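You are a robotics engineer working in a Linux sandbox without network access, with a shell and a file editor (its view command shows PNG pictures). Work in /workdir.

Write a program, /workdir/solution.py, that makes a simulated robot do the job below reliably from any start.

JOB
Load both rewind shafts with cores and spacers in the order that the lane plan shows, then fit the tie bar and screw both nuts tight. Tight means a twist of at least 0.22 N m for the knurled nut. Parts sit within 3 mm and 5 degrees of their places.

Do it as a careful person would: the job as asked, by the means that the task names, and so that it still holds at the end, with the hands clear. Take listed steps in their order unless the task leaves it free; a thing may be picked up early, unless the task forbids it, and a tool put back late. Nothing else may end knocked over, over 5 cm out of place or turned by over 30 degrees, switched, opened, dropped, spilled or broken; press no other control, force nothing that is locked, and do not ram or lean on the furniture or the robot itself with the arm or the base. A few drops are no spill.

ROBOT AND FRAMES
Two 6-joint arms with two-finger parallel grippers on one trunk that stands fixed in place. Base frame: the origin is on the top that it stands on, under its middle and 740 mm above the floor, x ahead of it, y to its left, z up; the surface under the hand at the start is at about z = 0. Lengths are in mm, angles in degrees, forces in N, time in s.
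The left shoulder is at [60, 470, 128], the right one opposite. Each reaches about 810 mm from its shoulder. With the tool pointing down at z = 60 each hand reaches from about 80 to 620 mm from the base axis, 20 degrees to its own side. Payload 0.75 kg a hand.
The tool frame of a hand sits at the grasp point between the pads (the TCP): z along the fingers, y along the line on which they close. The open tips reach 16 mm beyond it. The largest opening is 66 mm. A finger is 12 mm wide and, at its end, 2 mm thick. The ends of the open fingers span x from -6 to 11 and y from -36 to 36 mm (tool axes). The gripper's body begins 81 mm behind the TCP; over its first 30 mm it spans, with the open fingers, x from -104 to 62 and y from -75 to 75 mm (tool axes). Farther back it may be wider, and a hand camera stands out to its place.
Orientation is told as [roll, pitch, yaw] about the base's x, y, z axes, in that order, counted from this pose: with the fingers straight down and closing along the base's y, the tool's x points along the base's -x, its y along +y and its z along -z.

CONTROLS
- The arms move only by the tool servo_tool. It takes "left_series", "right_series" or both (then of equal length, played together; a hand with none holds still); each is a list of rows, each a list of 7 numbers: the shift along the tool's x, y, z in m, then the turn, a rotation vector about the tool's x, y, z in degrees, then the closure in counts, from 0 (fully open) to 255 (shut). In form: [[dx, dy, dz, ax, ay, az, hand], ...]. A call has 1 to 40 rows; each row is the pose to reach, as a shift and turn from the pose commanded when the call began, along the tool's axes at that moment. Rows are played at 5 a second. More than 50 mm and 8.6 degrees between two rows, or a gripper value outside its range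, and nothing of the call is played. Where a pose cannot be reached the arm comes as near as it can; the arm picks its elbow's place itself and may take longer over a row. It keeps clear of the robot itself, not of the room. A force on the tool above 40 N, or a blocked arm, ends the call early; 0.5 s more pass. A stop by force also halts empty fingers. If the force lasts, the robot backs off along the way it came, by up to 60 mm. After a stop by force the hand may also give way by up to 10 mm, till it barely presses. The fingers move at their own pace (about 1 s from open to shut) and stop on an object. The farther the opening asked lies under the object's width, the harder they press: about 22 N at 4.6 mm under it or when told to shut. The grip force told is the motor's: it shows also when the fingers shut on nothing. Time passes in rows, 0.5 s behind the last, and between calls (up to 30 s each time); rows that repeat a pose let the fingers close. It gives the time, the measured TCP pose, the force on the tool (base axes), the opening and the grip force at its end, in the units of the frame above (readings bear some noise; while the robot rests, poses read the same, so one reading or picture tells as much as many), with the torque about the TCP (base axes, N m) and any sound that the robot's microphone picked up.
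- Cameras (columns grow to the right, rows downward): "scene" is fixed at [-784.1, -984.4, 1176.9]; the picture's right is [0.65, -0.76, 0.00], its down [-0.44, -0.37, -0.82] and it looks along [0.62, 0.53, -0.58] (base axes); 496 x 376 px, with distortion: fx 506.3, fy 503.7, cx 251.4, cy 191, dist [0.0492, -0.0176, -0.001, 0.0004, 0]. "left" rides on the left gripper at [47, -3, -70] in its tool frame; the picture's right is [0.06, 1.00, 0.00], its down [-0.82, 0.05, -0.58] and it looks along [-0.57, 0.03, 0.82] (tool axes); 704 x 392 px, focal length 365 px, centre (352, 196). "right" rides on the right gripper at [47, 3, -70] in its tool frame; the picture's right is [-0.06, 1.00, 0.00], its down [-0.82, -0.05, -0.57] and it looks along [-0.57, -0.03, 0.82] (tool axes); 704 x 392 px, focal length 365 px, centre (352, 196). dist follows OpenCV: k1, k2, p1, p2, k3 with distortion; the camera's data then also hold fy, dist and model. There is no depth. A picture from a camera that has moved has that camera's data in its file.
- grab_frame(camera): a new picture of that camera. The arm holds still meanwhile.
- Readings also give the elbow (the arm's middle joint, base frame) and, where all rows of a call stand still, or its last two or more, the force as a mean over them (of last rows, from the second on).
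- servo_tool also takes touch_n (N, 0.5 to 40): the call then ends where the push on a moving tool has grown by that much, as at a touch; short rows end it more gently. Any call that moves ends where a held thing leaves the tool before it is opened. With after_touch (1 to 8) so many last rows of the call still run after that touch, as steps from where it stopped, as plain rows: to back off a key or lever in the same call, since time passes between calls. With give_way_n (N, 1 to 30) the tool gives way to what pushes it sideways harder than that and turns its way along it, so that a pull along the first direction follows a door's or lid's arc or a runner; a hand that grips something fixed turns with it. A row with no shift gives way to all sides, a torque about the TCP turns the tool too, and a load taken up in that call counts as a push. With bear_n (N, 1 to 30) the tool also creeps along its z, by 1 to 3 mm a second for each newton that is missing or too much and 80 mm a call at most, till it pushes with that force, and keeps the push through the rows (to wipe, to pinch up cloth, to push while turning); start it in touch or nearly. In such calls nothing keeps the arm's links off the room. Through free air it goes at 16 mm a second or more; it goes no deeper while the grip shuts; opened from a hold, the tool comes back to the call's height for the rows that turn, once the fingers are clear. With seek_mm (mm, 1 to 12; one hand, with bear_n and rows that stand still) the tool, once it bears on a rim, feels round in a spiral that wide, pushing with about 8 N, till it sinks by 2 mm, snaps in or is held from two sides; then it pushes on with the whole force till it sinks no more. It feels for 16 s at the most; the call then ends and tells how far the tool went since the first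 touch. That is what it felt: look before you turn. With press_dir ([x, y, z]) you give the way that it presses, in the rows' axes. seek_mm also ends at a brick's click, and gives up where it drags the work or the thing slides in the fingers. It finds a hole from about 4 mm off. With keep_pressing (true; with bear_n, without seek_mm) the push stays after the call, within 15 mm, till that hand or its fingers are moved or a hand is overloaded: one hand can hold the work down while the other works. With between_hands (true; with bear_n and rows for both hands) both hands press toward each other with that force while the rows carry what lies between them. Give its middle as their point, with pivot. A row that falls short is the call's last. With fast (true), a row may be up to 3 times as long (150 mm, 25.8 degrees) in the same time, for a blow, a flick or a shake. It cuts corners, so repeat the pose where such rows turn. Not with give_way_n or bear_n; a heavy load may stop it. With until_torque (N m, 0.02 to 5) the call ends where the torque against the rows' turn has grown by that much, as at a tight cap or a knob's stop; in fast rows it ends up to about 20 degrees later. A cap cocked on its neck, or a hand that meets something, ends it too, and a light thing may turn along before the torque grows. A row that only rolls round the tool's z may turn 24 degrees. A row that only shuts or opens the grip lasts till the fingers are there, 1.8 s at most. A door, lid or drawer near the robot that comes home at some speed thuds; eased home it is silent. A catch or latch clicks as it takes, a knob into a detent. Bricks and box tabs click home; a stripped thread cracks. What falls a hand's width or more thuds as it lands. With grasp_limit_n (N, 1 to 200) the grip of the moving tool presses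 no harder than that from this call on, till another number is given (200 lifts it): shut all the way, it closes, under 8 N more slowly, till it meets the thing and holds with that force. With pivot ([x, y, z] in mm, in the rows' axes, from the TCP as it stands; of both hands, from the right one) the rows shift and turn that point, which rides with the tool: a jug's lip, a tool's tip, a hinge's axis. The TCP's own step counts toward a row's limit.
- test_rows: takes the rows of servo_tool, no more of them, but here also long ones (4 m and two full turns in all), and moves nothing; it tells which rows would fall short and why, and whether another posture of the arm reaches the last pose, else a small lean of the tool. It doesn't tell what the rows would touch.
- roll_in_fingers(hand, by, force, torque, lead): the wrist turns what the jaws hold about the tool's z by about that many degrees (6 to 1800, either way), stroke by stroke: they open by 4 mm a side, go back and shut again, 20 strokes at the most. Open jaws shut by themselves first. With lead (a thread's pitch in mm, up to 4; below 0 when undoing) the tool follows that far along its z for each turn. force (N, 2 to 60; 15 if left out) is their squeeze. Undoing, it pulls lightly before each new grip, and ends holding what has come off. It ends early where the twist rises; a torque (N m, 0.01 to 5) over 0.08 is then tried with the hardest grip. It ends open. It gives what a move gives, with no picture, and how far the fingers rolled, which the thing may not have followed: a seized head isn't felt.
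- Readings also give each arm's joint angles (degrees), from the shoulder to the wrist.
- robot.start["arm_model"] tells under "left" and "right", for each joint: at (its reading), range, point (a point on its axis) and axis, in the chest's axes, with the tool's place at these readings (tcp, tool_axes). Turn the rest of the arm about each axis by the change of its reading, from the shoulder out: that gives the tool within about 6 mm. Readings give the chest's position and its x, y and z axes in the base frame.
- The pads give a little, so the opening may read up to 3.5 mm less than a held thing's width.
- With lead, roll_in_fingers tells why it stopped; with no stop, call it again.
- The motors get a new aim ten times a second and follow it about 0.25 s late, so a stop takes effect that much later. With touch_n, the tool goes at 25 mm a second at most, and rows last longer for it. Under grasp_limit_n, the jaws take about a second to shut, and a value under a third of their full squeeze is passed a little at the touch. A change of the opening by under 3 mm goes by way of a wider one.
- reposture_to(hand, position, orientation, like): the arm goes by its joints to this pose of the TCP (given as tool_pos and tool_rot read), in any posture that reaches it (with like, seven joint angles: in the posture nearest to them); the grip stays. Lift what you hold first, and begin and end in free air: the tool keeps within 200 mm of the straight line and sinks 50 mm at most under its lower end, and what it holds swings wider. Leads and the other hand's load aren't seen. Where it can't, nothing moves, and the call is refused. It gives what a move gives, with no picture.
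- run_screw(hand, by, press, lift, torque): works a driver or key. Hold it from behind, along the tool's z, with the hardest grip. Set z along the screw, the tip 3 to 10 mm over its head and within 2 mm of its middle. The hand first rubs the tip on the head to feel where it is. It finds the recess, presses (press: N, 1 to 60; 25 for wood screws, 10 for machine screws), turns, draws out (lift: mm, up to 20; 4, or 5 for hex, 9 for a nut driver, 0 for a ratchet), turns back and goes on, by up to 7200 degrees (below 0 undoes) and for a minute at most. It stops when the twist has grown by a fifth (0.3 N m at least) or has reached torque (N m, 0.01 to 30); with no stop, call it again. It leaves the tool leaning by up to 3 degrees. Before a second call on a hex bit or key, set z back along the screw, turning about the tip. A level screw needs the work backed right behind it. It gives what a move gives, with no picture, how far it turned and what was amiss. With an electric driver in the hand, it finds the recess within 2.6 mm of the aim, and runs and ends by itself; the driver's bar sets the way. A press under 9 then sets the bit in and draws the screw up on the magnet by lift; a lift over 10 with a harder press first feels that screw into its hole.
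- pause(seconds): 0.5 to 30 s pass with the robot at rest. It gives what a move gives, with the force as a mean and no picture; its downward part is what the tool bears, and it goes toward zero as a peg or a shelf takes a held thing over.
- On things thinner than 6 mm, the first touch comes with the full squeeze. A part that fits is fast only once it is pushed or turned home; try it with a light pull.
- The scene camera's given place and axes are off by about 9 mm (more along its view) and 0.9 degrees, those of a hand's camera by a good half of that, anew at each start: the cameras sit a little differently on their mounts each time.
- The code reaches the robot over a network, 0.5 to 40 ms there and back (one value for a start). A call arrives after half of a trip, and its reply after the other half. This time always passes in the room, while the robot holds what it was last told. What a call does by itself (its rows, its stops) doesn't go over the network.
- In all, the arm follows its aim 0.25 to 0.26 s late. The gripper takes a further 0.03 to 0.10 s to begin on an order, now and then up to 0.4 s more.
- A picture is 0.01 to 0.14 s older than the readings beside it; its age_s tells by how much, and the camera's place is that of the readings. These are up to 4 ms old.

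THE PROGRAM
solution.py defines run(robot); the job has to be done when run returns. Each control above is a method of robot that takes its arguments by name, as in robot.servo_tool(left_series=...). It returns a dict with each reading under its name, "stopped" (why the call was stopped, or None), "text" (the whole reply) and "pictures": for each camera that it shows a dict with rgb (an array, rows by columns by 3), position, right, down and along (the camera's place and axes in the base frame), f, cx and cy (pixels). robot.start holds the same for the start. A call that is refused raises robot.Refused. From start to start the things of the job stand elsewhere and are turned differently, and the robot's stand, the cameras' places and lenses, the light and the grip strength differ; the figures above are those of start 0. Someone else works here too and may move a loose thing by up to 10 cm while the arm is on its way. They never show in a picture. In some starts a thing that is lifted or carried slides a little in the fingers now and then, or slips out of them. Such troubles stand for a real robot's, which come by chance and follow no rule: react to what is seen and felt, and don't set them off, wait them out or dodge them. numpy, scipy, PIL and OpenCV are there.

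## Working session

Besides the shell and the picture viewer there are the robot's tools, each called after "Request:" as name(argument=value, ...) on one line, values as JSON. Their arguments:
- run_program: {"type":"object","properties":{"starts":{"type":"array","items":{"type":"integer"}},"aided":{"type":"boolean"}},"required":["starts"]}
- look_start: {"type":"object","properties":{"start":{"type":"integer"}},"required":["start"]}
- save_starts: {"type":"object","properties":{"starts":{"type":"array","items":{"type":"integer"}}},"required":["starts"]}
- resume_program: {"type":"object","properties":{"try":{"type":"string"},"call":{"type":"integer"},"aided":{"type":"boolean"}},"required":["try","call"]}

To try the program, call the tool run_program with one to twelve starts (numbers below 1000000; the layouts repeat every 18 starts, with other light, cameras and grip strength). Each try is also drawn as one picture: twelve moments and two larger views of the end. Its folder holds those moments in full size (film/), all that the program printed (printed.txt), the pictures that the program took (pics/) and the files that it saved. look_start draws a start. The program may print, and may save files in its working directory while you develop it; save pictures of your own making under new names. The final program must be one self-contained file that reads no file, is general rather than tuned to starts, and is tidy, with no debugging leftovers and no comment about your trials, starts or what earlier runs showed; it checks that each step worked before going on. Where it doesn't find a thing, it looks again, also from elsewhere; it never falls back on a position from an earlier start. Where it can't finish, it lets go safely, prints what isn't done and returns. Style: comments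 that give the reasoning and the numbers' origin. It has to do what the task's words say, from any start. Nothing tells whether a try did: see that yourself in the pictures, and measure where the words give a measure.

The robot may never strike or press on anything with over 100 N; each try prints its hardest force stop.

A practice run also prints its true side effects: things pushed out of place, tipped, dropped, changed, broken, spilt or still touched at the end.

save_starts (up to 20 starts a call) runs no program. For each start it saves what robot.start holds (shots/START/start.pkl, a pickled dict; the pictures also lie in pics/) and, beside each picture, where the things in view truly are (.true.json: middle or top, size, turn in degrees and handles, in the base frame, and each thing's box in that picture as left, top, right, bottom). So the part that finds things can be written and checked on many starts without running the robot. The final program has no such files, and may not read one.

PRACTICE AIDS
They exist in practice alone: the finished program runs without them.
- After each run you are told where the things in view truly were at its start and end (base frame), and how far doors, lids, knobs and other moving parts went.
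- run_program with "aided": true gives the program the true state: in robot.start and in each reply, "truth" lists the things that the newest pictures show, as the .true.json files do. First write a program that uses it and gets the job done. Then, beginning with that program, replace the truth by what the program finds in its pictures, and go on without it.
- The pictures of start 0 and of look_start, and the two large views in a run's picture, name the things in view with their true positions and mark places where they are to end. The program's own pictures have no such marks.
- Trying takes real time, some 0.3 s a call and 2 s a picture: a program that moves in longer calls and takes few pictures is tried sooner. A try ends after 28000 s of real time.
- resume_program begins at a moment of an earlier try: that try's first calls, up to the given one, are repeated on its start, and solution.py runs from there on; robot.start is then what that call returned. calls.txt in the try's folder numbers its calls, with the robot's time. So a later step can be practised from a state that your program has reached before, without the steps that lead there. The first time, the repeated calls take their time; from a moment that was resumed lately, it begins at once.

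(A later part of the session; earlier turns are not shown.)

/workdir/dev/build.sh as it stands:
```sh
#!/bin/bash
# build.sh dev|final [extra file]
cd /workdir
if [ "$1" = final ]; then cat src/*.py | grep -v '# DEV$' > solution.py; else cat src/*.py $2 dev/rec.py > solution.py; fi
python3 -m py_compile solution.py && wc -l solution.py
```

Request:
run_program(starts=[8,9,14,16], aided=true)

```text
start 8: the program ran to its end; ended at 638 s after 363 calls; force stops 0; side effects: rw spacer0 on the floor; picture: runs/023_start8/film.png
truly, at the start (base frame, mm): narrow core middle [214.0, 268.0, 8.0], turned 73.0 degrees; narrow spacer middle [371.0, -277.0, 8.0], turned -28.0 degrees; medium spacer middle [310.0, -84.0, 11.0], turned 162.0 degrees; medium core middle [84.0, 166.0, 11.0], turned -38.0 degrees; narrow core middle [470.0, 360.0, 8.0], turned 2.0 degrees; narrow spacer middle [221.0, -240.0, 8.0], turned 26.0 degrees; wide spacer middle [333.0, -172.0, 15.0], turned 27.0 degrees; wide core middle [478.0, 474.0, 15.0], turned -142.0 degrees; medium core middle [515.0, -66.0, 11.0], turned 167.0 degrees; medium spacer middle [394.0, 297.0, 11.0], turned 9.0 degrees; tie bar middle [201.0, 49.0, 6.0], turned -72.0 degrees; knurled nut middle [476.0, 83.0, 9.0], turned 141.0 degrees; knurled nut middle [465.0, -146.0, 9.0], turned 130.0 degrees; leaflet middle [663.0, 280.0, 133.0], turned -88.0 degrees; lane plan middle [663.0, -160.0, 133.0], turned -90.0 degrees
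truly, at the end (base frame, mm): narrow core middle [364.0, 138.0, 27.0], turned 88.0 degrees; medium spacer middle [310.0, -84.0, 11.0], turned 162.0 degrees; medium core middle [364.0, 22.0, 46.0], turned 60.0 degrees; narrow core middle [364.0, 138.0, 64.0], turned 51.0 degrees; narrow spacer middle [364.0, 22.0, 28.0], turned 24.0 degrees; wide spacer middle [333.0, -172.0, 15.0], turned 27.0 degrees; wide core middle [478.0, 474.0, 15.0], turned -142.0 degrees; medium core middle [515.0, -66.0, 11.0], turned 167.0 degrees; medium spacer middle [364.0, 138.0, 46.0], turned -5.0 degrees; tie bar middle [201.0, 49.0, 6.0], turned -72.0 degrees; knurled nut middle [476.0, 83.0, 9.0], turned 141.0 degrees; knurled nut middle [465.0, -146.0, 9.0], turned 130.0 degrees
Stopped: no spacer 15 mm lies where a hand can take it. Not done: spacer 15 mm on shaft B, spacer 30 mm on shaft A, core 30 mm on shaft B, core 22 mm on shaft A, spacer 22 mm on shaft B, tie bar, nut A, nut B, last check of nut A.

start 9: the program ran to its end; ended at 1351 s after 758 calls; force stops 0; side effects: none; picture: runs/023_start9/film.png
truly, at the start (base frame, mm): narrow core middle [512.0, 122.0, 8.0], turned -80.0 degrees; narrow spacer middle [308.0, -443.0, 8.0], turned 99.0 degrees; medium spacer middle [278.0, 187.0, 11.0], turned -137.0 degrees; medium core middle [79.0, 177.0, 11.0], turned -51.0 degrees; narrow core middle [481.0, 44.0, 8.0], turned -67.0 degrees; narrow spacer middle [313.0, -350.0, 8.0], turned 108.0 degrees; wide spacer middle [172.0, -230.0, 15.0], turned -135.0 degrees; wide core middle [312.0, 307.0, 15.0], turned -71.0 degrees; medium core middle [183.0, -147.0, 11.0], turned -175.0 degrees; medium spacer middle [392.0, 301.0, 11.0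], turned -174.0 degrees; tie bar middle [458.0, -173.0, 6.0], turned -87.0 degrees; knurled nut middle [474.0, 206.0, 9.0], turned 6.0 degrees; knurled nut middle [376.0, -206.0, 9.0], turned 97.0 degrees; leaflet middle [671.0, 231.0, 133.0], turned -90.0 degrees
truly, at the end (base frame, mm): narrow core middle [364.0, 38.0, 27.0], turned -101.0 degrees; narrow spacer middle [364.0, -78.0, 27.0], turned 144.0 degrees; medium spacer middle [364.0, -78.0, 112.0], turned -95.0 degrees; medium core middle [364.0, 38.0, 112.0], turned 17.0 degrees; narrow spacer middle [364.0, -78.0, 64.0], turned -156.0 degrees; wide spacer middle [364.0, 38.0, 86.0], turned -140.0 degrees; wide core middle [364.0, -78.0, 86.0], turned -167.0 degrees; medium core middle [364.0, -78.0, 46.0], turned 171.0 degrees; medium spacer middle [364.0, 38.0, 46.0], turned 158.0 degrees; tie bar middle [363.0, -21.0, 129.0], turned -90.0 degrees; knurled nut middle [364.0, 38.0, 144.0], turned -79.0 degrees; lane plan middle [613.0, -331.0, 133.0], turned -85.0 degrees

start 14: the program ran to its end; ended at 1281 s after 701 calls; force stops 0; side effects: none; picture: runs/023_start14/film.png
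truly, at the start (base frame, mm): narrow core middle [139.0, 140.0, 8.0], turned 90.0 degrees; narrow spacer middle [434.0, -315.0, 8.0], turned -49.0 degrees; medium spacer middle [118.0, -136.0, 11.0], turned 88.0 degrees; medium core middle [278.0, 218.0, 11.0], turned -12.0 degrees; narrow core middle [356.0, 226.0, 8.0], turned 82.0 degrees; narrow spacer middle [327.0, -342.0, 8.0], turned 160.0 degrees; wide spacer middle [485.0, 34.0, 15.0], turned 119.0 degrees; wide core middle [164.0, 288.0, 15.0], turned 84.0 degrees; medium core middle [101.0, 37.0, 11.0], turned -65.0 degrees; medium spacer middle [464.0, -92.0, 11.0], turned 163.0 degrees; tie bar middle [246.0, 10.0, 6.0], turned 83.0 degrees; knurled nut middle [377.0, 312.0, 9.0], turned -134.0 degrees; knurled nut middle [362.0, -165.0, 9.0], turned 13.0 degrees; lane plan middle [637.0, -262.0, 133.0], turned -95.0 degrees; leaflet middle [651.0, 235.0, 133.0], turned -94.0 degrees
truly, at the end (base frame, mm): narrow core middle [364.0, 88.0, 27.0], turned 179.0 degrees; narrow spacer middle [364.0, -28.0, 64.0], turned -19.0 degrees; medium spacer middle [364.0, 88.0, 46.0], turned 119.0 degrees; medium core middle [364.0, -28.0, 46.0], turned -25.0 degrees; narrow core middle [364.0, 88.0, 64.0], turned -171.0 degrees; narrow spacer middle [364.0, -28.0, 27.0], turned -166.0 degrees; wide spacer middle [364.0, 88.0, 87.0], turned 120.0 degrees; wide core middle [364.0, -28.0, 86.0], turned 6.0 degrees; medium core middle [364.0, 88.0, 112.0], turned -73.0 degrees; medium spacer middle [364.0, -28.0, 112.0], turned -171.0 degrees; tie bar middle [364.0, 30.0, 129.0], turned 90.0 degrees; knurled nut middle [364.0, 88.0, 144.0], turned 159.0 degrees; knurled nut middle [364.0, -28.0, 144.0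], turned -57.0 degrees

start 16: the program ran to its end; ended at 1328 s after 735 calls; force stops 0; side effects: none; picture: runs/023_start16/film.png
truly, at the start (base frame, mm): narrow core middle [343.0, 239.0, 8.0], turned -55.0 degrees; narrow spacer middle [321.0, -242.0, 8.0], turned -87.0 degrees; medium spacer middle [387.0, -333.0, 11.0], turned 174.0 degrees; medium core middle [261.0, 153.0, 11.0], turned 2.0 degrees; narrow core middle [513.0, 147.0, 8.0], turned 30.0 degrees; narrow spacer middle [380.0, -414.0, 8.0], turned 41.0 degrees; wide spacer middle [155.0, -343.0, 15.0], turned 69.0 degrees; wide core middle [208.0, 14.0, 15.0], turned 126.0 degrees; medium core middle [488.0, -80.0, 11.0], turned 86.0 degrees; medium spacer middle [418.0, 105.0, 11.0], turned 75.0 degrees; tie bar middle [160.0, -128.0, 6.0], turned -103.0 degrees; knurled nut middle [522.0, 48.0, 9.0], turned -95.0 degrees; knurled nut middle [303.0, -387.0, 9.0], turned 167.0 degrees; lane plan middle [618.0, -347.0, 133.0], turned -91.0 degrees; leaflet middle [669.0, 187.0, 133.0], turned -91.0 degrees
truly, at the end (base frame, mm): narrow core middle [364.0, -12.0, 27.0], turned -73.0 degrees; narrow spacer middle [364.0, -128.0, 64.0], turned -104.0 degrees; medium spacer middle [364.0, -12.0, 46.0], turned -169.0 degrees; medium core middle [364.0, -12.0, 112.0], turned -2.0 degrees; narrow core middle [364.0, -12.0, 64.0], turned 12.0 degrees; narrow spacer middle [364.0, -128.0, 27.0], turned 42.0 degrees; wide spacer middle [364.0, -12.0, 86.0], turned -48.0 degrees; wide core middle [364.0, -128.0, 86.0], turned 96.0 degrees; medium core middle [364.0, -128.0, 46.0], turned 175.0 degrees; medium spacer middle [364.0, -128.0, 112.0], turned 66.0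 degrees; tie bar middle [363.0, -70.0, 129.0], turned -90.0 degrees; knurled nut middle [364.0, -128.0, 144.0], turned 151.0 degrees; knurled nut middle [364.0, -12.0, 143.0], turned 123.0 degrees; lane plan middle [618.0, -347.0, 133.0], turned -91.0 degrees
```

```bash
cd /workdir; for d in runs/023_*; do echo "== $d"; grep -E "HIGH (False|None)|INJECT|TIGHT|STOPPED|NO LINE|AGAIN|TIPPED" $d/out.txt | grep -v "torque grew" | cut -c1-170; done; dev/build.sh final; grep -n -i -E "dbg|DEV|truth|pickle|open\(|trial|start [0-9]" solution.py
```

```text
== runs/023_start14
[65 114s] INJECT [6.54 5.77 0.  ] 130.43
[68 119s] HIGH False [('narrow core', [369.0, 93.0, 119.0], 36)]
[86 150s] HIGH None []
[107 186s] TIPPED -11.9
[113 196s] TIPPED -10.76
[115 200s] NO LINE UP [ 49.95  59.13  11.38   5.55 132.81   5.94]
[212 376s] TIPPED -8.96
[309 550s] TIPPED -9.19
[311 554s] NO LINE UP [ 57.94  56.08  11.39   2.78 106.36  -2.26]
[333 598s] INJECT [-0.98 -9.21  0.  ] 139.6
[336 603s] HIGH False [('wide core', [362.0, -35.0, 126.0], 23)]
[342 615s] HIGH False [('wide core', [365.0, -35.0, 125.0], 24)]
[360 644s] HIGH None []
[393 707s] INJECT [-1.33  9.21  0.  ] 159.6
[396 712s] HIGH False [('medium core', [363.0, 95.0, 122.0], 29)]
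[414 742s] HIGH None []
[460 826s] INJECT [ 5.62 -7.42  0.  ] 133.39
[463 832s] HIGH False [('medium spacer', [363.0, -35.0, 123.0], 29)]
[469 843s] HIGH False [('medium spacer', [365.0, -35.0, 123.0], 29)]
[484 870s] HIGH None []
[592 1081s] TIGHT [0.   0.   0.21 0.22 0.24 0.26 0.34 0.3  0.3  0.31 0.34 0.33 0.38 0.41 0.39] 30.65 0.0
[682 1247s] TIGHT [0.   0.   0.18 0.14 0.19 0.22 0.24 0.17 0.18 0.25 0.25 0.19 0.23 0.24 0.22 0.26 0.19 0.26 0.2  0.29 0.31 0.31 0.29 0.2  0.32 0.21 0.28 0.37 0.19 0.34 0
[698 1273s] TIGHT [0.   0.   0.28 0.32 0.33 0.33 0.32 0.34 0.4  0.39 0.46] 21.38 0.0
== runs/023_start16
[65 114s] INJECT [8.82 4.02 0.  ] 139.88
[68 119s] HIGH False [('narrow core', [369.0, -10.0, 120.0], 30)]
[86 149s] HIGH None []
[102 180s] TIPPED -5.03
[124 224s] INJECT [-8.13  2.42  0.  ] 130.11
[127 229s] HIGH False [('narrow spacer', [358.0, -128.0, 119.0], 32)]
[145 258s] HIGH None []
[197 349s] INJECT [ -1.79 -10.21   0.  ] 137.25
[200 354s] HIGH False [('medium core', [363.0, -135.0, 123.0], 30)]
[218 384s] HIGH None []
[263 469s] INJECT [-5.63 -3.03  0.  ] 134.13
[266 475s] HIGH False [('narrow core', [359.0, -14.0, 120.0], 32)]
[285 507s] HIGH None []
[319 566s] INJECT [-9.35 -2.    0.  ] 157.35
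[375 668s] INJECT [ 0.21 -4.81  0.  ] 147.65
[378 674s] HIGH False [('medium core', [364.0, -18.0, 123.0], 27)]
[396 703s] HIGH None []
[453 811s] INJECT [8.35 6.94 0.  ] 158.39
[456 816s] HIGH False [('medium spacer', [369.0, -128.0, 122.0], 25)]
[474 846s] HIGH None []
[606 1086s] TIGHT [0.   0.   0.09 0.17 0.15 0.22 0.18 0.25 0.18 0.14 0.15 0.21 0.16 0.16 0.18 0.22 0.19 0.22 0.22 0.38 0.26 0.39 0.39 0.33 0.31 0.49 0.35] 60.82 -0.2
[714 1293s] TIGHT [0.   0.   0.12 0.13 0.2  0.2  0.18 0.24 0.22 0.23 0.2  0.2  0.25 0.19 0.19 0.26 0.23 0.31 0.28 0.27 0.31 0.29 0.28 0.34 0.36 0.22 0.38 0.35 0.4  0.41] 
[731 1318s] TIGHT [0.   0.   0.34 0.33 0.31 0.33 0.35 0.4  0.46] 16.1 0.0
== runs/023_start8
[67 118s] TIPPED -5.46
[91 160s] INJECT [-4.93  8.18  0.  ] 153.73
[94 165s] HIGH False [('narrow spacer', [360.0, 27.0, 119.0], 32)]
[101 184s] STOPPED ['heard: thud', 'stopped in row 4 (right hand): the held thing left the tool; the commanded pose is now the measured one']
[104 189s] HIGH None []
[158 286s] INJECT [-3.17 -0.15  0.  ] 148.31
[161 291s] HIGH False [('medium core', [359.0, 21.0, 122.0], 23)]
[179 320s] HIGH None []
[213 380s] INJECT [ 8.34 -1.76  0.  ] 153.54
[216 385s] HIGH False [('narrow core', [370.0, 138.0, 119.0], 32)]
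[234 419s] HIGH None []
== runs/023_start9
[68 121s] TIPPED -6.17
[96 171s] INJECT [-0.41 10.75  0.  ] 156.86
[99 176s] HIGH False [('narrow spacer', [361.0, -72.0, 119.0], 36)]
[118 208s] HIGH None []
[160 282s] INJECT [1.74 8.16 0.  ] 159.39
[163 287s] HIGH False [('medium spacer', [369.0, 41.0, 122.0], 25)]
[185 321s] HIGH None []
[291 512s] INJECT [-7.39  1.85  0.  ] 151.88
[294 517s] HIGH False [('narrow spacer', [362.0, -78.0, 119.0], 17)]
[312 547s] HIGH None []
[351 614s] INJECT [2.56 3.41 0.  ] 133.1
[367 645s] INJECT [-6.72  5.    0.  ] 132.44
[370 650s] HIGH False [('wide core', [358.0, -74.0, 126.0], 24)]
[376 662s] HIGH False [('wide core', [357.0, -77.0, 125.0], 25)]
[394 693s] HIGH None []
[433 767s] INJECT [10.84  1.04  0.  ] 139.99
[436 772s] HIGH False [('medium core', [369.0, 40.0, 122.0], 24)]
[454 801s] HIGH None []
[488 858s] INJECT [2.2 6.8 0. ] 130.4
[491 863s] HIGH False [('medium spacer', [367.0, -74.0, 122.0], 25)]
[510 899s] HIGH None []
[639 1142s] TIGHT [0.   0.   0.16 0.23 0.21 0.2  0.22 0.25 0.25 0.3  0.18 0.23 0.17 0.28 0.31 0.3  0.22 0.3  0.37 0.39 0.4  0.4 ] 47.84 0.0
[725 1302s] TIGHT [0.   0.   0.16 0.16 0.17 0.21 0.18 0.17 0.2  0.23 0.17 0.22 0.25 0.23 0.24 0.21 0.22 0.3  0.28 0.26 0.23 0.25 0.26 0.32 0.27 0.29 0.33 0.29 0.35 0.34 0
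[755 1342s] TIGHT [0.   0.   0.23 0.3  0.26 0.3  0.24 0.25 0.32 0.25 0.21 0.3  0.29 0.33 0.37 0.4  0.28 0.39 0.4  0.46] 42.7 -1.1
1443 solution.py
210:# standard deviations, and how much of the outline speaks for it.
```

Request:
run_program(starts=[29,30,31,32,33,34,35,36,37,38,39,40])

```text
start 29: the program ran to its end; ended at 916 s after 516 calls; force stops 0; side effects: none; picture: runs/024_start29/film.png
truly, at the start (base frame, mm): narrow core middle [233.0, 125.0, 8.0], turned -104.0 degrees; narrow spacer middle [502.0, -164.0, 8.0], turned -52.0 degrees; medium spacer middle [362.0, -187.0, 11.0], turned 8.0 degrees; medium core middle [512.0, 147.0, 11.0], turned -56.0 degrees; narrow core middle [515.0, 288.0, 8.0], turned 44.0 degrees; narrow spacer middle [435.0, -281.0, 8.0], turned 98.0 degrees; wide spacer middle [252.0, -281.0, 15.0], turned 84.0 degrees; wide core middle [394.0, 152.0, 15.0], turned 147.0 degrees; medium core middle [332.0, -258.0, 11.0], turned 179.0 degrees; medium spacer middle [414.0, 285.0, 11.0], turned 68.0 degrees; tie bar middle [189.0, -93.0, 6.0], turned -115.0 degrees; knurled nut middle [455.0, 8.0, 9.0], turned -44.0 degrees; knurled nut middle [380.0, -385.0, 9.0], turned 33.0 degrees; lane plan middle [666.0, -268.0, 133.0], turned -89.0 degrees
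truly, at the end (base frame, mm): narrow core middle [364.0, 38.0, 27.0], turned -90.0 degrees; narrow spacer middle [364.0, -78.0, 28.0], turned -55.0 degrees; medium spacer middle [363.0, -78.0, 113.0], turned 7.0 degrees; medium core middle [364.0, 38.0, 112.0], turned -71.0 degrees; narrow core middle [364.0, 38.0, 64.0], turned 44.0 degrees; narrow spacer middle [364.0, -79.0, 64.0], turned 98.0 degrees; wide spacer middle [364.0, 38.0, 86.0], turned 99.0 degrees; wide core middle [364.0, -78.0, 87.0], turned 120.0 degrees; medium core middle [364.0, -78.0, 46.0], turned -179.0 degrees; medium spacer middle [364.0, 38.0, 46.0], turned 65.0 degrees; tie bar middle [363.0, -20.0, 129.0], turned -90.0 degrees; knurled nut middle [455.0, 8.0, 9.0], turned -44.0 degrees; knurled nut middle [364.0, 38.0, 144.0], turned 32.0 degrees
Stopped: no nut lies where a hand can take it. Not done: nut B, last check of nut A.

start 30: the program ran to its end; ended at 1037 s after 577 calls; force stops 0; side effects: none; picture: runs/024_start30/film.png
truly, at the start (base frame, mm): narrow core middle [184.0, -11.0, 8.0], turned 62.0 degrees; narrow spacer middle [213.0, -479.0, 8.0], turned -95.0 degrees; medium spacer middle [124.0, -310.0, 11.0], turned -75.0 degrees; medium core middle [454.0, 272.0, 11.0], turned 171.0 degrees; narrow core middle [378.0, 117.0, 8.0], turned -69.0 degrees; narrow spacer middle [442.0, -301.0, 8.0], turned -161.0 degrees; wide spacer middle [477.0, -149.0, 15.0], turned -109.0 degrees; wide core middle [318.0, 290.0, 15.0], turned 58.0 degrees; medium core middle [268.0, -255.0, 11.0], turned 177.0 degrees; medium spacer middle [495.0, 26.0, 11.0], turned 76.0 degrees; tie bar middle [129.0, -171.0, 6.0], turned -122.0 degrees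; knurled nut middle [285.0, 21.0, 9.0], turned 17.0 degrees; knurled nut middle [475.0, -384.0, 9.0], turned 136.0 degrees; leaflet middle [667.0, 76.0, 133.0], turned -90.0 degrees
truly, at the end (base frame, mm): narrow core middle [364.0, -62.0, 27.0], turned 29.0 degrees; narrow spacer middle [364.0, -178.0, 64.0], turned -50.0 degrees; medium spacer middle [364.0, -62.0, 46.0], turned -105.0 degrees; medium core middle [364.0, -62.0, 112.0], turned 166.0 degrees; narrow core middle [364.0, -62.0, 64.0], turned -106.0 degrees; narrow spacer middle [364.0, -178.0, 27.0], turned -164.0 degrees; wide spacer middle [364.0, -62.0, 86.0], turned -108.0 degrees; wide core middle [364.0, -178.0, 86.0], turned -16.0 degrees; medium core middle [364.0, -178.0, 46.0], turned -138.0 degrees; medium spacer middle [364.0, -178.0, 112.0], turned 61.0 degrees; tie bar middle [363.0, -121.0, 129.0], turned -90.0 degrees; knurled nut middle [364.0, -62.0, 144.0], turned -109.0 degrees; knurled nut middle [364.0, -178.0, 144.0], turned 64.0 degrees; lane plan middle [652.0, -432.0, 133.0], turned -90.0 degrees

start 31: the program ran to its end; ended at 976 s after 529 calls; force stops 0; side effects: none; picture: runs/024_start31/film.png
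truly, at the start (base frame, mm): narrow core middle [446.0, -36.0, 8.0], turned -126.0 degrees; narrow spacer middle [214.0, -166.0, 8.0], turned 124.0 degrees; medium spacer middle [361.0, -370.0, 11.0], turned -123.0 degrees; medium core middle [215.0, 291.0, 11.0], turned -13.0 degrees; narrow core middle [293.0, 278.0, 8.0], turned 105.0 degrees; narrow spacer middle [59.0, -203.0, 8.0], turned -175.0 degrees; wide spacer middle [369.0, -237.0, 15.0], turned 96.0 degrees; wide core middle [434.0, 103.0, 15.0], turned 159.0 degrees; medium core middle [445.0, -190.0, 11.0], turned -31.0 degrees; medium spacer middle [422.0, 262.0, 11.0], turned 161.0 degrees; tie bar middle [137.0, 55.0, 6.0], turned -119.0 degrees; knurled nut middle [99.0, 338.0, 9.0], turned 107.0 degrees; knurled nut middle [355.0, -149.0, 9.0], turned 37.0 degrees; leaflet middle [609.0, 255.0, 133.0], turned -93.0 degrees; lane plan middle [602.0, -186.0, 133.0], turned -90.0 degrees
truly, at the end (base frame, mm): narrow core middle [314.0, 88.0, 64.0], turned -144.0 degrees; narrow spacer middle [314.0, -28.0, 27.0], turned 123.0 degrees; medium spacer middle [314.0, -28.0, 112.0], turned -77.0 degrees; medium core middle [314.0, 88.0, 112.0], turned -28.0 degrees; narrow core middle [314.0, 88.0, 27.0], turned 88.0 degrees; narrow spacer middle [314.0, -28.0, 64.0], turned 155.0 degrees; wide spacer middle [314.0, 88.0, 86.0], turned 110.0 degrees; wide core middle [314.0, -28.0, 86.0], turned 131.0 degrees; medium core middle [314.0, -28.0, 46.0], turned -18.0 degrees; medium spacer middle [314.0, 88.0, 46.0], turned 145.0 degrees; tie bar middle [313.0, 31.0, 129.0], turned -90.0 degrees; knurled nut middle [314.0, -28.0, 144.0], turned 46.0 degrees; knurled nut middle [314.0, 88.0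, 144.0], turned 108.0 degrees

start 32: the program ran to its end; ended at 1056 s after 584 calls; force stops 0; side effects: none; picture: runs/024_start32/film.png
truly, at the start (base frame, mm): narrow core middle [139.0, 140.0, 8.0], turned 90.0 degrees; narrow spacer middle [434.0, -315.0, 8.0], turned -49.0 degrees; medium spacer middle [118.0, -136.0, 11.0], turned 88.0 degrees; medium core middle [278.0, 218.0, 11.0], turned -12.0 degrees; narrow core middle [356.0, 226.0, 8.0], turned 82.0 degrees; narrow spacer middle [327.0, -342.0, 8.0], turned 160.0 degrees; wide spacer middle [485.0, 34.0, 15.0], turned 119.0 degrees; wide core middle [164.0, 288.0, 15.0], turned 84.0 degrees; medium core middle [101.0, 37.0, 11.0], turned -65.0 degrees; medium spacer middle [464.0, -92.0, 11.0], turned 163.0 degrees; tie bar middle [246.0, 10.0, 6.0], turned 83.0 degrees; knurled nut middle [377.0, 312.0, 9.0], turned -134.0 degrees; knurled nut middle [362.0, -165.0, 9.0], turned 13.0 degrees; lane plan middle [637.0, -262.0, 133.0], turned -95.0 degrees; leaflet middle [651.0, 235.0, 133.0], turned -94.0 degrees
truly, at the end (base frame, mm): narrow core middle [364.0, 88.0, 27.0], turned 120.0 degrees; narrow spacer middle [364.0, -28.0, 64.0], turned -19.0 degrees; medium spacer middle [364.0, 88.0, 46.0], turned 119.0 degrees; medium core middle [364.0, -28.0, 46.0], turned -76.0 degrees; narrow core middle [364.0, 88.0, 64.0], turned 83.0 degrees; narrow spacer middle [364.0, -28.0, 27.0], turned -167.0 degrees; wide spacer middle [364.0, 88.0, 87.0], turned 118.0 degrees; wide core middle [364.0, -28.0, 86.0], turned 51.0 degrees; medium core middle [364.0, 88.0, 112.0], turned -123.0 degrees; medium spacer middle [364.0, -28.0, 112.0], turned -136.0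 degrees; tie bar middle [363.0, 31.0, 129.0], turned 90.0 degrees; knurled nut middle [364.0, 88.0, 144.0], turned 158.0 degrees; knurled nut middle [364.0, -28.0, 144.0], turned -50.0 degrees

start 33: the program ran to its end; ended at 1000 s after 550 calls; force stops 0; side effects: none; picture: runs/024_start33/film.png
truly, at the start (base frame, mm): narrow core middle [154.0, 125.0, 8.0], turned 28.0 degrees; narrow spacer middle [153.0, -223.0, 8.0], turned 131.0 degrees; medium spacer middle [447.0, -435.0, 11.0], turned 179.0 degrees; medium core middle [274.0, 106.0, 11.0], turned -21.0 degrees; narrow core middle [309.0, 284.0, 8.0], turned -30.0 degrees; narrow spacer middle [276.0, -484.0, 8.0], turned -47.0 degrees; wide spacer middle [423.0, -314.0, 15.0], turned -34.0 degrees; wide core middle [424.0, -151.0, 15.0], turned 156.0 degrees; medium spacer middle [137.0, 249.0, 11.0], turned -164.0 degrees; tie bar middle [159.0, -68.0, 6.0], turned -57.0 degrees; knurled nut middle [239.0, 226.0, 9.0], turned -165.0 degrees; knurled nut middle [309.0, -322.0, 9.0], turned -67.0 degrees; lane plan middle [613.0, -297.0, 133.0], turned -90.0 degrees; leaflet middle [576.0, 250.0, 133.0], turned -84.0 degrees
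truly, at the end (base frame, mm): narrow core middle [314.0, -12.0, 27.0], turned 32.0 degrees; narrow spacer middle [314.0, -128.0, 27.0], turned 114.0 degrees; medium spacer middle [314.0, -12.0, 46.0], turned -164.0 degrees; medium core middle [314.0, -12.0, 112.0], turned -17.0 degrees; narrow core middle [314.0, -12.0, 64.0], turned -75.0 degrees; narrow spacer middle [314.0, -128.0, 64.0], turned 15.0 degrees; wide spacer middle [314.0, -12.0, 86.0], turned -18.0 degrees; wide core middle [314.0, -128.0, 86.0], turned -100.0 degrees; medium core middle [314.0, -128.0, 46.0], turned 115.0 degrees; medium spacer middle [314.0, -128.0, 112.0], turned 151.0 degrees; tie bar middle [313.0, -71.0, 129.0], turned -90.0 degrees; knurled nut middle [314.0, -128.0, 144.0], turned 71.0 degrees; knurled nut middle [314.0, -12.0, 144.0], turned -115.0 degrees

start 34: the program ran to its end; ended at 767 s after 434 calls; force stops 0; side effects: none; picture: runs/024_start34/film.png
truly, at the start (base frame, mm): narrow core middle [343.0, 239.0, 8.0], turned -55.0 degrees; narrow spacer middle [321.0, -242.0, 8.0], turned -87.0 degrees; medium spacer middle [387.0, -333.0, 11.0], turned 174.0 degrees; medium core middle [261.0, 153.0, 11.0], turned 2.0 degrees; narrow core middle [513.0, 147.0, 8.0], turned 30.0 degrees; narrow spacer middle [380.0, -414.0, 8.0], turned 41.0 degrees; wide spacer middle [155.0, -343.0, 15.0], turned 69.0 degrees; wide core middle [208.0, 14.0, 15.0], turned 126.0 degrees; medium core middle [488.0, -80.0, 11.0], turned 86.0 degrees; medium spacer middle [418.0, 105.0, 11.0], turned 75.0 degrees; tie bar middle [160.0, -128.0, 6.0], turned -103.0 degrees; knurled nut middle [522.0, 48.0, 9.0], turned -95.0 degrees; knurled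 nut middle [303.0, -387.0, 9.0], turned 167.0 degrees; lane plan middle [618.0, -347.0, 133.0], turned -91.0 degrees; leaflet middle [669.0, 187.0, 133.0], turned -91.0 degrees
truly, at the end (base frame, mm): narrow core middle [364.0, -12.0, 64.0], turned -71.0 degrees; narrow spacer middle [364.0, -128.0, 27.0], turned -158.0 degrees; medium spacer middle [364.0, -128.0, 113.0], turned 174.0 degrees; medium core middle [363.0, -12.0, 112.0], turned 4.0 degrees; narrow core middle [364.0, -12.0, 27.0], turned 1.0 degrees; narrow spacer middle [364.0, -128.0, 64.0], turned 71.0 degrees; wide spacer middle [364.0, -12.0, 86.0], turned -49.0 degrees; wide core middle [364.0, -128.0, 87.0], turned 96.0 degrees; medium core middle [364.0, -128.0, 46.0], turned 120.0 degrees; medium spacer middle [364.0, -12.0, 46.0], turned 60.0 degrees; tie bar middle [363.0, -70.0, 129.0], turned -90.0 degrees; knurled nut middle [522.0, 48.0, 9.0], turned -95.0 degrees; knurled nut middle [364.0, -12.0, 144.0], turned 137.0 degrees; lane plan middle [618.0, -347.0, 133.0], turned -91.0 degrees
Stopped: the nut does not go on. Not done: nut B, last check of nut A.

start 35: the program ran to its end; ended at 842 s after 463 calls; force stops 0; side effects: none; picture: runs/024_start35/film.png
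truly, at the start (base frame, mm): narrow core middle [122.0, 119.0, 8.0], turned 107.0 degrees; narrow spacer middle [359.0, -330.0, 8.0], turned -55.0 degrees; medium spacer middle [94.0, -76.0, 11.0], turned -57.0 degrees; medium core middle [291.0, 372.0, 11.0], turned 74.0 degrees; narrow core middle [424.0, -11.0, 8.0], turned 62.0 degrees; narrow spacer middle [190.0, -182.0, 8.0], turned 167.0 degrees; wide spacer middle [328.0, -150.0, 15.0], turned -156.0 degrees; wide core middle [218.0, 254.0, 15.0], turned -5.0 degrees; medium core middle [436.0, -114.0, 11.0], turned -78.0 degrees; medium spacer middle [344.0, 201.0, 11.0], turned -146.0 degrees; tie bar middle [204.0, 81.0, 6.0], turned 86.0 degrees; knurled nut middle [144.0, 229.0, 9.0], turned -27.0 degrees; knurled nut middle [406.0, -234.0, 9.0], turned 50.0 degrees; leaflet middle [578.0, 280.0, 133.0], turned -82.0 degrees; lane plan middle [611.0, -214.0, 133.0], turned -91.0 degrees
truly, at the end (base frame, mm): narrow spacer middle [314.0, -28.0, 64.0], turned -16.0 degrees; medium spacer middle [314.0, 88.0, 46.0], turned -43.0 degrees; medium core middle [314.0, 88.0, 112.0], turned 29.0 degrees; narrow spacer middle [314.0, -28.0, 27.0], turned 163.0 degrees; wide spacer middle [314.0, 88.0, 86.0], turned -140.0 degrees; wide core middle [314.0, -28.0, 86.0], turned -19.0 degrees; medium core middle [314.0, -28.0, 46.0], turned -62.0 degrees; medium spacer middle [314.0, -28.0, 112.0], turned 179.0 degrees; tie bar middle [313.0, 30.0, 129.0], turned 90.0 degrees; knurled nut middle [314.0, 88.0, 144.0], turned -83.0 degrees; knurled nut middle [314.0, -28.0, 144.0], turned -1.0 degrees; leaflet middle [578.0, 280.0, 133.0], turned -82.0 degrees

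start 36: the program ran to its end; ended at 929 s after 511 calls; force stops 0; side effects: none; picture: runs/024_start36/film.png
truly, at the start (base frame, mm): narrow core middle [250.0, 264.0, 8.0], turned -79.0 degrees; narrow spacer middle [281.0, -30.0, 8.0], turned 132.0 degrees; medium spacer middle [279.0, -164.0, 11.0], turned -82.0 degrees; medium core middle [407.0, 259.0, 11.0], turned 80.0 degrees; narrow core middle [125.0, 123.0, 8.0], turned 129.0 degrees; narrow spacer middle [503.0, -9.0, 8.0], turned 95.0 degrees; wide spacer middle [315.0, -354.0, 15.0], turned 66.0 degrees; wide core middle [383.0, 159.0, 15.0], turned 114.0 degrees; medium core middle [235.0, -266.0, 11.0], turned 131.0 degrees; medium spacer middle [494.0, 123.0, 11.0], turned -104.0 degrees; tie bar middle [162.0, -95.0, 6.0], turned -126.0 degrees; knurled nut middle [276.0, 102.0, 9.0], turned 149.0 degrees; knurled nut middle [415.0, -228.0, 9.0], turned -171.0 degrees; leaflet middle [664.0, 234.0, 133.0], turned -90.0 degrees
truly, at the end (base frame, mm): narrow core middle [364.0, 38.0, 27.0], turned -94.0 degrees; narrow spacer middle [364.0, -78.0, 27.0], turned -1.0 degrees; medium spacer middle [364.0, -78.0, 112.0], turned -127.0 degrees; medium core middle [364.0, 38.0, 112.0], turned 66.0 degrees; narrow core middle [364.0, 38.0, 64.0], turned 142.0 degrees; narrow spacer middle [364.0, -78.0, 64.0], turned 93.0 degrees; wide spacer middle [364.0, 38.0, 86.0], turned 96.0 degrees; wide core middle [364.0, -78.0, 86.0], turned 58.0 degrees; medium core middle [364.0, -78.0, 46.0], turned 131.0 degrees; medium spacer middle [364.0, 38.0, 46.0], turned -134.0 degrees; tie bar middle [363.0, -20.0, 129.0], turned -90.0 degrees; knurled nut middle [364.0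, 38.0, 144.0], turned 20.0 degrees

start 37: the program ran to its end; ended at 874 s after 466 calls; force stops 0; side effects: none; picture: runs/024_start37/film.png
truly, at the start (base frame, mm): narrow core middle [114.0, 124.0, 8.0], turned 27.0 degrees; narrow spacer middle [193.0, -184.0, 8.0], turned -154.0 degrees; medium spacer middle [403.0, -211.0, 11.0], turned -114.0 degrees; medium core middle [426.0, 314.0, 11.0], turned -30.0 degrees; narrow core middle [512.0, -85.0, 8.0], turned -84.0 degrees; narrow spacer middle [169.0, -289.0, 8.0], turned 157.0 degrees; wide spacer middle [534.0, 50.0, 15.0], turned -144.0 degrees; wide core middle [111.0, -48.0, 15.0], turned 80.0 degrees; medium core middle [482.0, -368.0, 11.0], turned 89.0 degrees; medium spacer middle [475.0, 159.0, 11.0], turned -35.0 degrees; tie bar middle [245.0, 23.0, 6.0], turned 94.0 degrees; knurled nut middle [268.0, 282.0, 9.0], turned -42.0 degrees; knurled nut middle [251.0, -304.0, 9.0], turned 80.0 degrees; leaflet middle [643.0, 317.0, 133.0], turned -93.0 degrees
truly, at the end (base frame, mm): narrow core middle [364.0, 38.0, 27.0], turned 61.0 degrees; narrow spacer middle [364.0, -78.0, 27.0], turned -168.0 degrees; medium spacer middle [364.0, -78.0, 112.0], turned -101.0 degrees; medium core middle [364.0, 38.0, 112.0], turned -30.0 degrees; narrow core middle [364.0, 38.0, 64.0], turned -72.0 degrees; narrow spacer middle [364.0, -78.0, 64.0], turned 171.0 degrees; wide spacer middle [364.0, 38.0, 86.0], turned -144.0 degrees; wide core middle [364.0, -78.0, 86.0], turned 126.0 degrees; medium core middle [364.0, -78.0, 46.0], turned 106.0 degrees; medium spacer middle [364.0, 38.0, 46.0], turned -33.0 degrees; tie bar middle [363.0, -21.0, 129.0], turned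 90.0 degrees; knurled nut middle [364.0, 38.0, 144.0], turned -123.0 degrees; knurled nut middle [364.0, -78.0, 144.0], turned 16.0 degrees

start 38: the program ran to its end; ended at 903 s after 492 calls; force stops 0; side effects: none; picture: runs/024_start38/film.png
truly, at the start (base frame, mm): narrow core middle [90.0, -85.0, 8.0], turned -42.0 degrees; narrow spacer middle [249.0, -170.0, 8.0], turned -165.0 degrees; medium spacer middle [285.0, -388.0, 11.0], turned 67.0 degrees; medium core middle [59.0, 139.0, 11.0], turned 17.0 degrees; narrow spacer middle [360.0, -239.0, 8.0], turned -64.0 degrees; wide spacer middle [466.0, -214.0, 15.0], turned 58.0 degrees; medium core middle [420.0, -391.0, 11.0], turned -73.0 degrees; medium spacer middle [457.0, 324.0, 11.0], turned 112.0 degrees; tie bar middle [492.0, 96.0, 6.0], turned 104.0 degrees; knurled nut middle [301.0, 191.0, 9.0], turned -117.0 degrees; knurled nut middle [531.0, -78.0, 9.0], turned 65.0 degrees; leaflet middle [663.0, 230.0, 133.0], turned -90.0 degrees
truly, at the end (base frame, mm): narrow core middle [364.0, 38.0, 64.0], turned -21.0 degrees; narrow spacer middle [364.0, -78.0, 27.0], turned 161.0 degrees; medium spacer middle [364.0, -78.0, 112.0], turned 97.0 degrees; medium core middle [364.0, 38.0, 112.0], turned 37.0 degrees; narrow core middle [364.0, 38.0, 27.0], turned -83.0 degrees; narrow spacer middle [364.0, -78.0, 64.0], turned -49.0 degrees; wide spacer middle [364.0, 38.0, 86.0], turned 88.0 degrees; wide core middle [364.0, -78.0, 86.0], turned -180.0 degrees; medium core middle [364.0, -78.0, 46.0], turned -66.0 degrees; medium spacer middle [364.0, 38.0, 46.0], turned 101.0 degrees; tie bar middle [363.0, -19.0, 129.0], turned 90.0 degrees; knurled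 nut middle [364.0, 38.0, 144.0], turned 158.0 degrees; knurled nut middle [364.0, -78.0, 144.0], turned 22.0 degrees

start 39: the program ran to its end; ended at 719 s after 408 calls; force stops 0; side effects: none; picture: runs/024_start39/film.png
truly, at the start (base frame, mm): narrow core middle [207.0, 48.0, 8.0], turned 141.0 degrees; narrow spacer middle [357.0, -357.0, 8.0], turned -98.0 degrees; medium spacer middle [156.0, -71.0, 11.0], turned 137.0 degrees; medium core middle [85.0, 324.0, 11.0], turned -151.0 degrees; narrow core middle [391.0, 160.0, 8.0], turned 30.0 degrees; narrow spacer middle [508.0, -307.0, 8.0], turned 97.0 degrees; wide spacer middle [409.0, -205.0, 15.0], turned 37.0 degrees; wide core middle [372.0, 274.0, 15.0], turned 59.0 degrees; medium core middle [450.0, -10.0, 11.0], turned -87.0 degrees; medium spacer middle [459.0, 313.0, 11.0], turned 128.0 degrees; tie bar middle [263.0, -250.0, 6.0], turned 161.0 degrees; knurled nut middle [299.0, 286.0, 9.0], turned -128.0 degrees; knurled nut middle [464.0, 58.0, 9.0], turned -105.0 degrees; leaflet middle [632.0, 210.0, 133.0], turned -90.0 degrees
truly, at the end (base frame, mm): narrow core middle [364.0, 38.0, 27.0], turned 161.0 degrees; narrow spacer middle [364.0, -78.0, 28.0], turned -64.0 degrees; medium spacer middle [364.0, 38.0, 46.0], turned 152.0 degrees; medium core middle [364.0, -78.0, 46.0], turned 78.0 degrees; narrow core middle [364.0, 38.0, 64.0], turned 15.0 degrees; narrow spacer middle [364.0, -78.0, 65.0], turned 98.0 degrees; wide spacer middle [364.0, 38.0, 87.0], turned 68.0 degrees; wide core middle [364.0, -78.0, 87.0], turned 14.0 degrees; medium core middle [450.0, -10.0, 11.0], turned -87.0 degrees; medium spacer middle [459.0, 313.0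, 11.0], turned 128.0 degrees; tie bar middle [263.0, -250.0, 6.0], turned 161.0 degrees; knurled nut middle [299.0, 286.0, 9.0], turned -128.0 degrees; knurled nut middle [464.0, 58.0, 9.0], turned -105.0 degrees
Stopped: no core 22 mm lies where a hand can take it. Not done: core 22 mm on shaft A, spacer 22 mm on shaft B, tie bar, nut A, nut B, last check of nut A.

start 40: the program ran to its end; ended at 935 s after 514 calls; force stops 0; side effects: none; picture: runs/024_start40/film.png
truly, at the start (base frame, mm): narrow core middle [236.0, 249.0, 8.0], turned 151.0 degrees; narrow spacer middle [485.0, -108.0, 8.0], turned 130.0 degrees; medium spacer middle [188.0, -166.0, 11.0], turned 152.0 degrees; medium core middle [453.0, 308.0, 11.0], turned -9.0 degrees; narrow core middle [243.0, 63.0, 8.0], turned 59.0 degrees; narrow spacer middle [292.0, -203.0, 8.0], turned 12.0 degrees; wide spacer middle [366.0, -372.0, 15.0], turned -106.0 degrees; wide core middle [363.0, 367.0, 15.0], turned 90.0 degrees; medium core middle [249.0, -404.0, 11.0], turned 23.0 degrees; medium spacer middle [468.0, 217.0, 11.0], turned 100.0 degrees; tie bar middle [149.0, -41.0, 6.0], turned 15.0 degrees; knurled nut middle [472.0, 87.0, 9.0], turned -108.0 degrees; knurled nut middle [496.0, -286.0, 9.0], turned -96.0 degrees; leaflet middle [641.0, 218.0, 133.0], turned -95.0 degrees; lane plan middle [661.0, -223.0, 133.0], turned -89.0 degrees
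truly, at the end (base frame, mm): narrow spacer middle [364.0, -78.0, 64.0], turned 130.0 degrees; medium spacer middle [364.0, -78.0, 112.0], turned 137.0 degrees; medium core middle [364.0, 38.0, 112.0], turned -8.0 degrees; narrow spacer middle [364.0, -78.0, 27.0], turned 30.0 degrees; wide spacer middle [364.0, 38.0, 86.0], turned -60.0 degrees; wide core middle [364.0, -78.0, 86.0], turned 30.0 degrees; medium core middle [364.0, -78.0, 46.0], turned 55.0 degrees; medium spacer middle [364.0, 38.0, 46.0], turned 98.0 degrees; tie bar middle [363.0, -21.0, 129.0], turned 90.0 degrees; knurled nut middle [364.0, 38.0, 144.0], turned 82.0 degrees; knurled nut middle [364.0, -78.0, 144.0], turned -154.0 degrees
```

View /workdir/runs/024_start34/film.png

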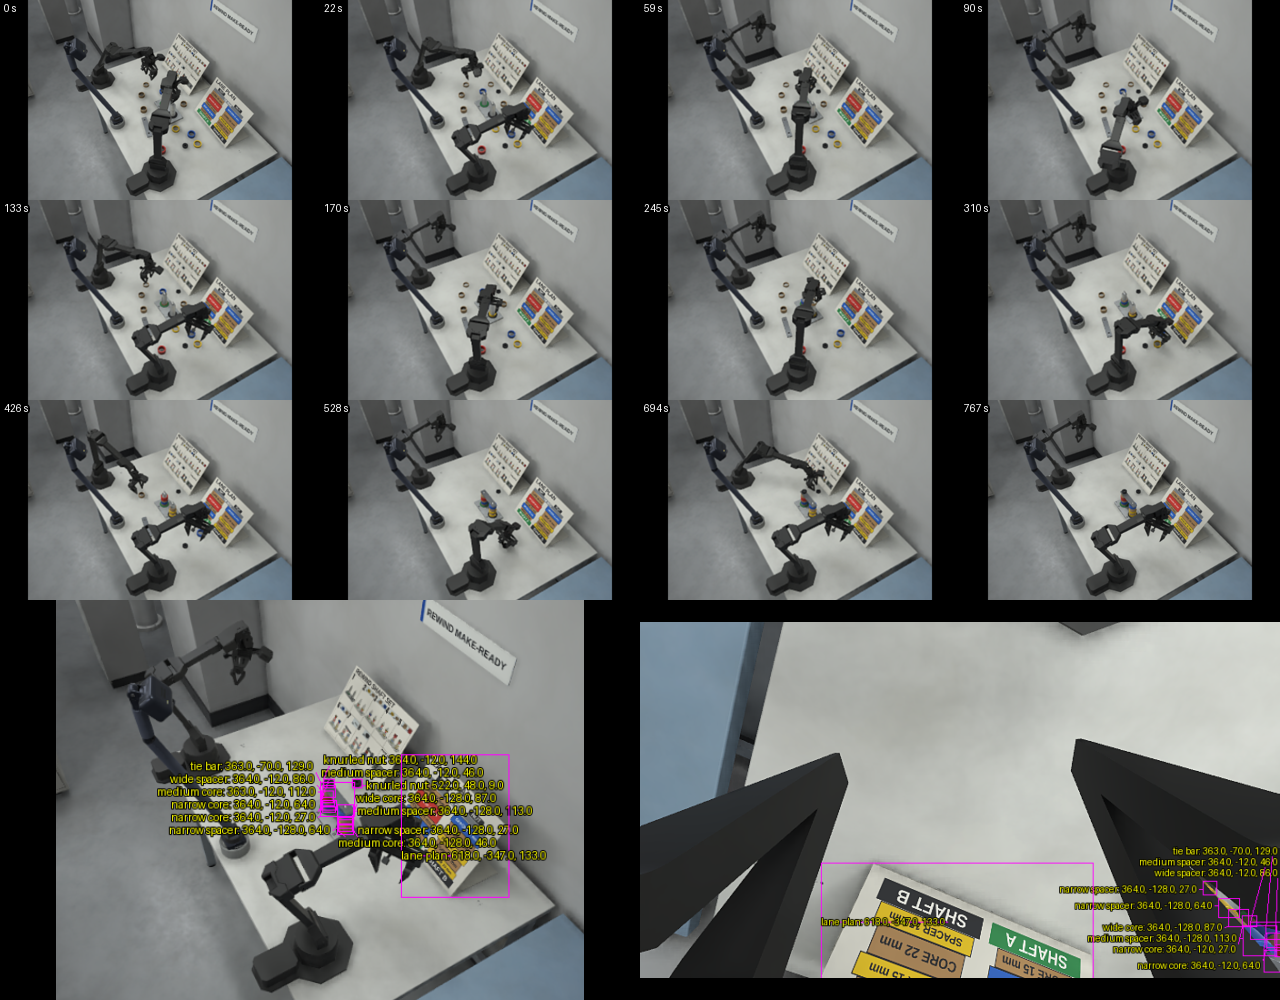

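```bash
cd /workdir; cp solution.py dev/final_024.py; cp -r src dev/src_024; ls runs/024_start34 runs/024_start34/pics | head -20; tail -70 runs/024_start34/calls.txt | cut -c1-160; dev/build.sh dev
```

```text
runs/024_start34:
calls.txt
film
film.png
pics
printed.txt
solution.py

runs/024_start34/pics:
000_left.json
000_left.png
000_right.json
000_right.png
000_scene.json
000_scene.png
005_left.json
005_left.png
008_left.json
008_left.png
010_left.json
365 666.9 s servo_tool
366 667.7 s servo_tool
367 668.4 s servo_tool
368 669.1 s servo_tool
369 669.8 s servo_tool
370 670.6 s servo_tool
371 671.3 s servo_tool
372 672.2 s servo_tool
373 672.9 s servo_tool
374 673.6 s servo_tool
375 674.3 s servo_tool
376 675.0 s servo_tool
377 675.7 s servo_tool
378 676.5 s servo_tool
379 677.2 s servo_tool
380 677.9 s servo_tool
381 678.6 s servo_tool
382 679.3 s servo_tool
383 681.4 s servo_tool
384 681.7 s test_rows
385 686.6 s servo_tool
386 691.2 s servo_tool
387 693.9 s servo_tool
388 693.9 s grab_frame
389 697.5 s servo_tool
390 697.5 s grab_frame
391 698.0 s test_rows
392 700.4 s servo_tool
393 703.1 s servo_tool
394 703.1 s grab_frame
395 706.7 s servo_tool
396 706.7 s grab_frame
397 707.2 s test_rows
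398 709.6 s servo_tool
399 712.3 s servo_tool
400 712.3 s grab_frame
401 715.9 s servo_tool
402 715.9 s grab_frame
403 716.5 s test_rows
404 718.8 s servo_tool
405 721.5 s servo_tool
406 721.5 s grab_frame
407 725.2 s servo_tool
408 725.2 s grab_frame
409 725.6 s test_rows
410 728.0 s servo_tool
411 730.8 s servo_tool
412 730.8 s grab_frame
413 734.4 s servo_tool
414 734.4 s grab_frame
415 735.0 s test_rows
416 737.4 s servo_tool
417 740.1 s servo_tool
418 740.1 s grab_frame
419 743.7 s servo_tool
420 743.7 s grab_frame
421 744.2 s test_rows
422 746.5 s servo_tool
423 749.3 s servo_tool
424 749.3 s grab_frame
425 752.9 s servo_tool
426 752.9 s grab_frame
427 753.4 s test_rows
428 755.8 s servo_tool
429 758.5 s servo_tool
430 758.5 s grab_frame
431 762.1 s servo_tool
432 762.1 s grab_frame
433 764.1 s servo_tool
434 767.4 s servo_tool
1506 solution.py
```

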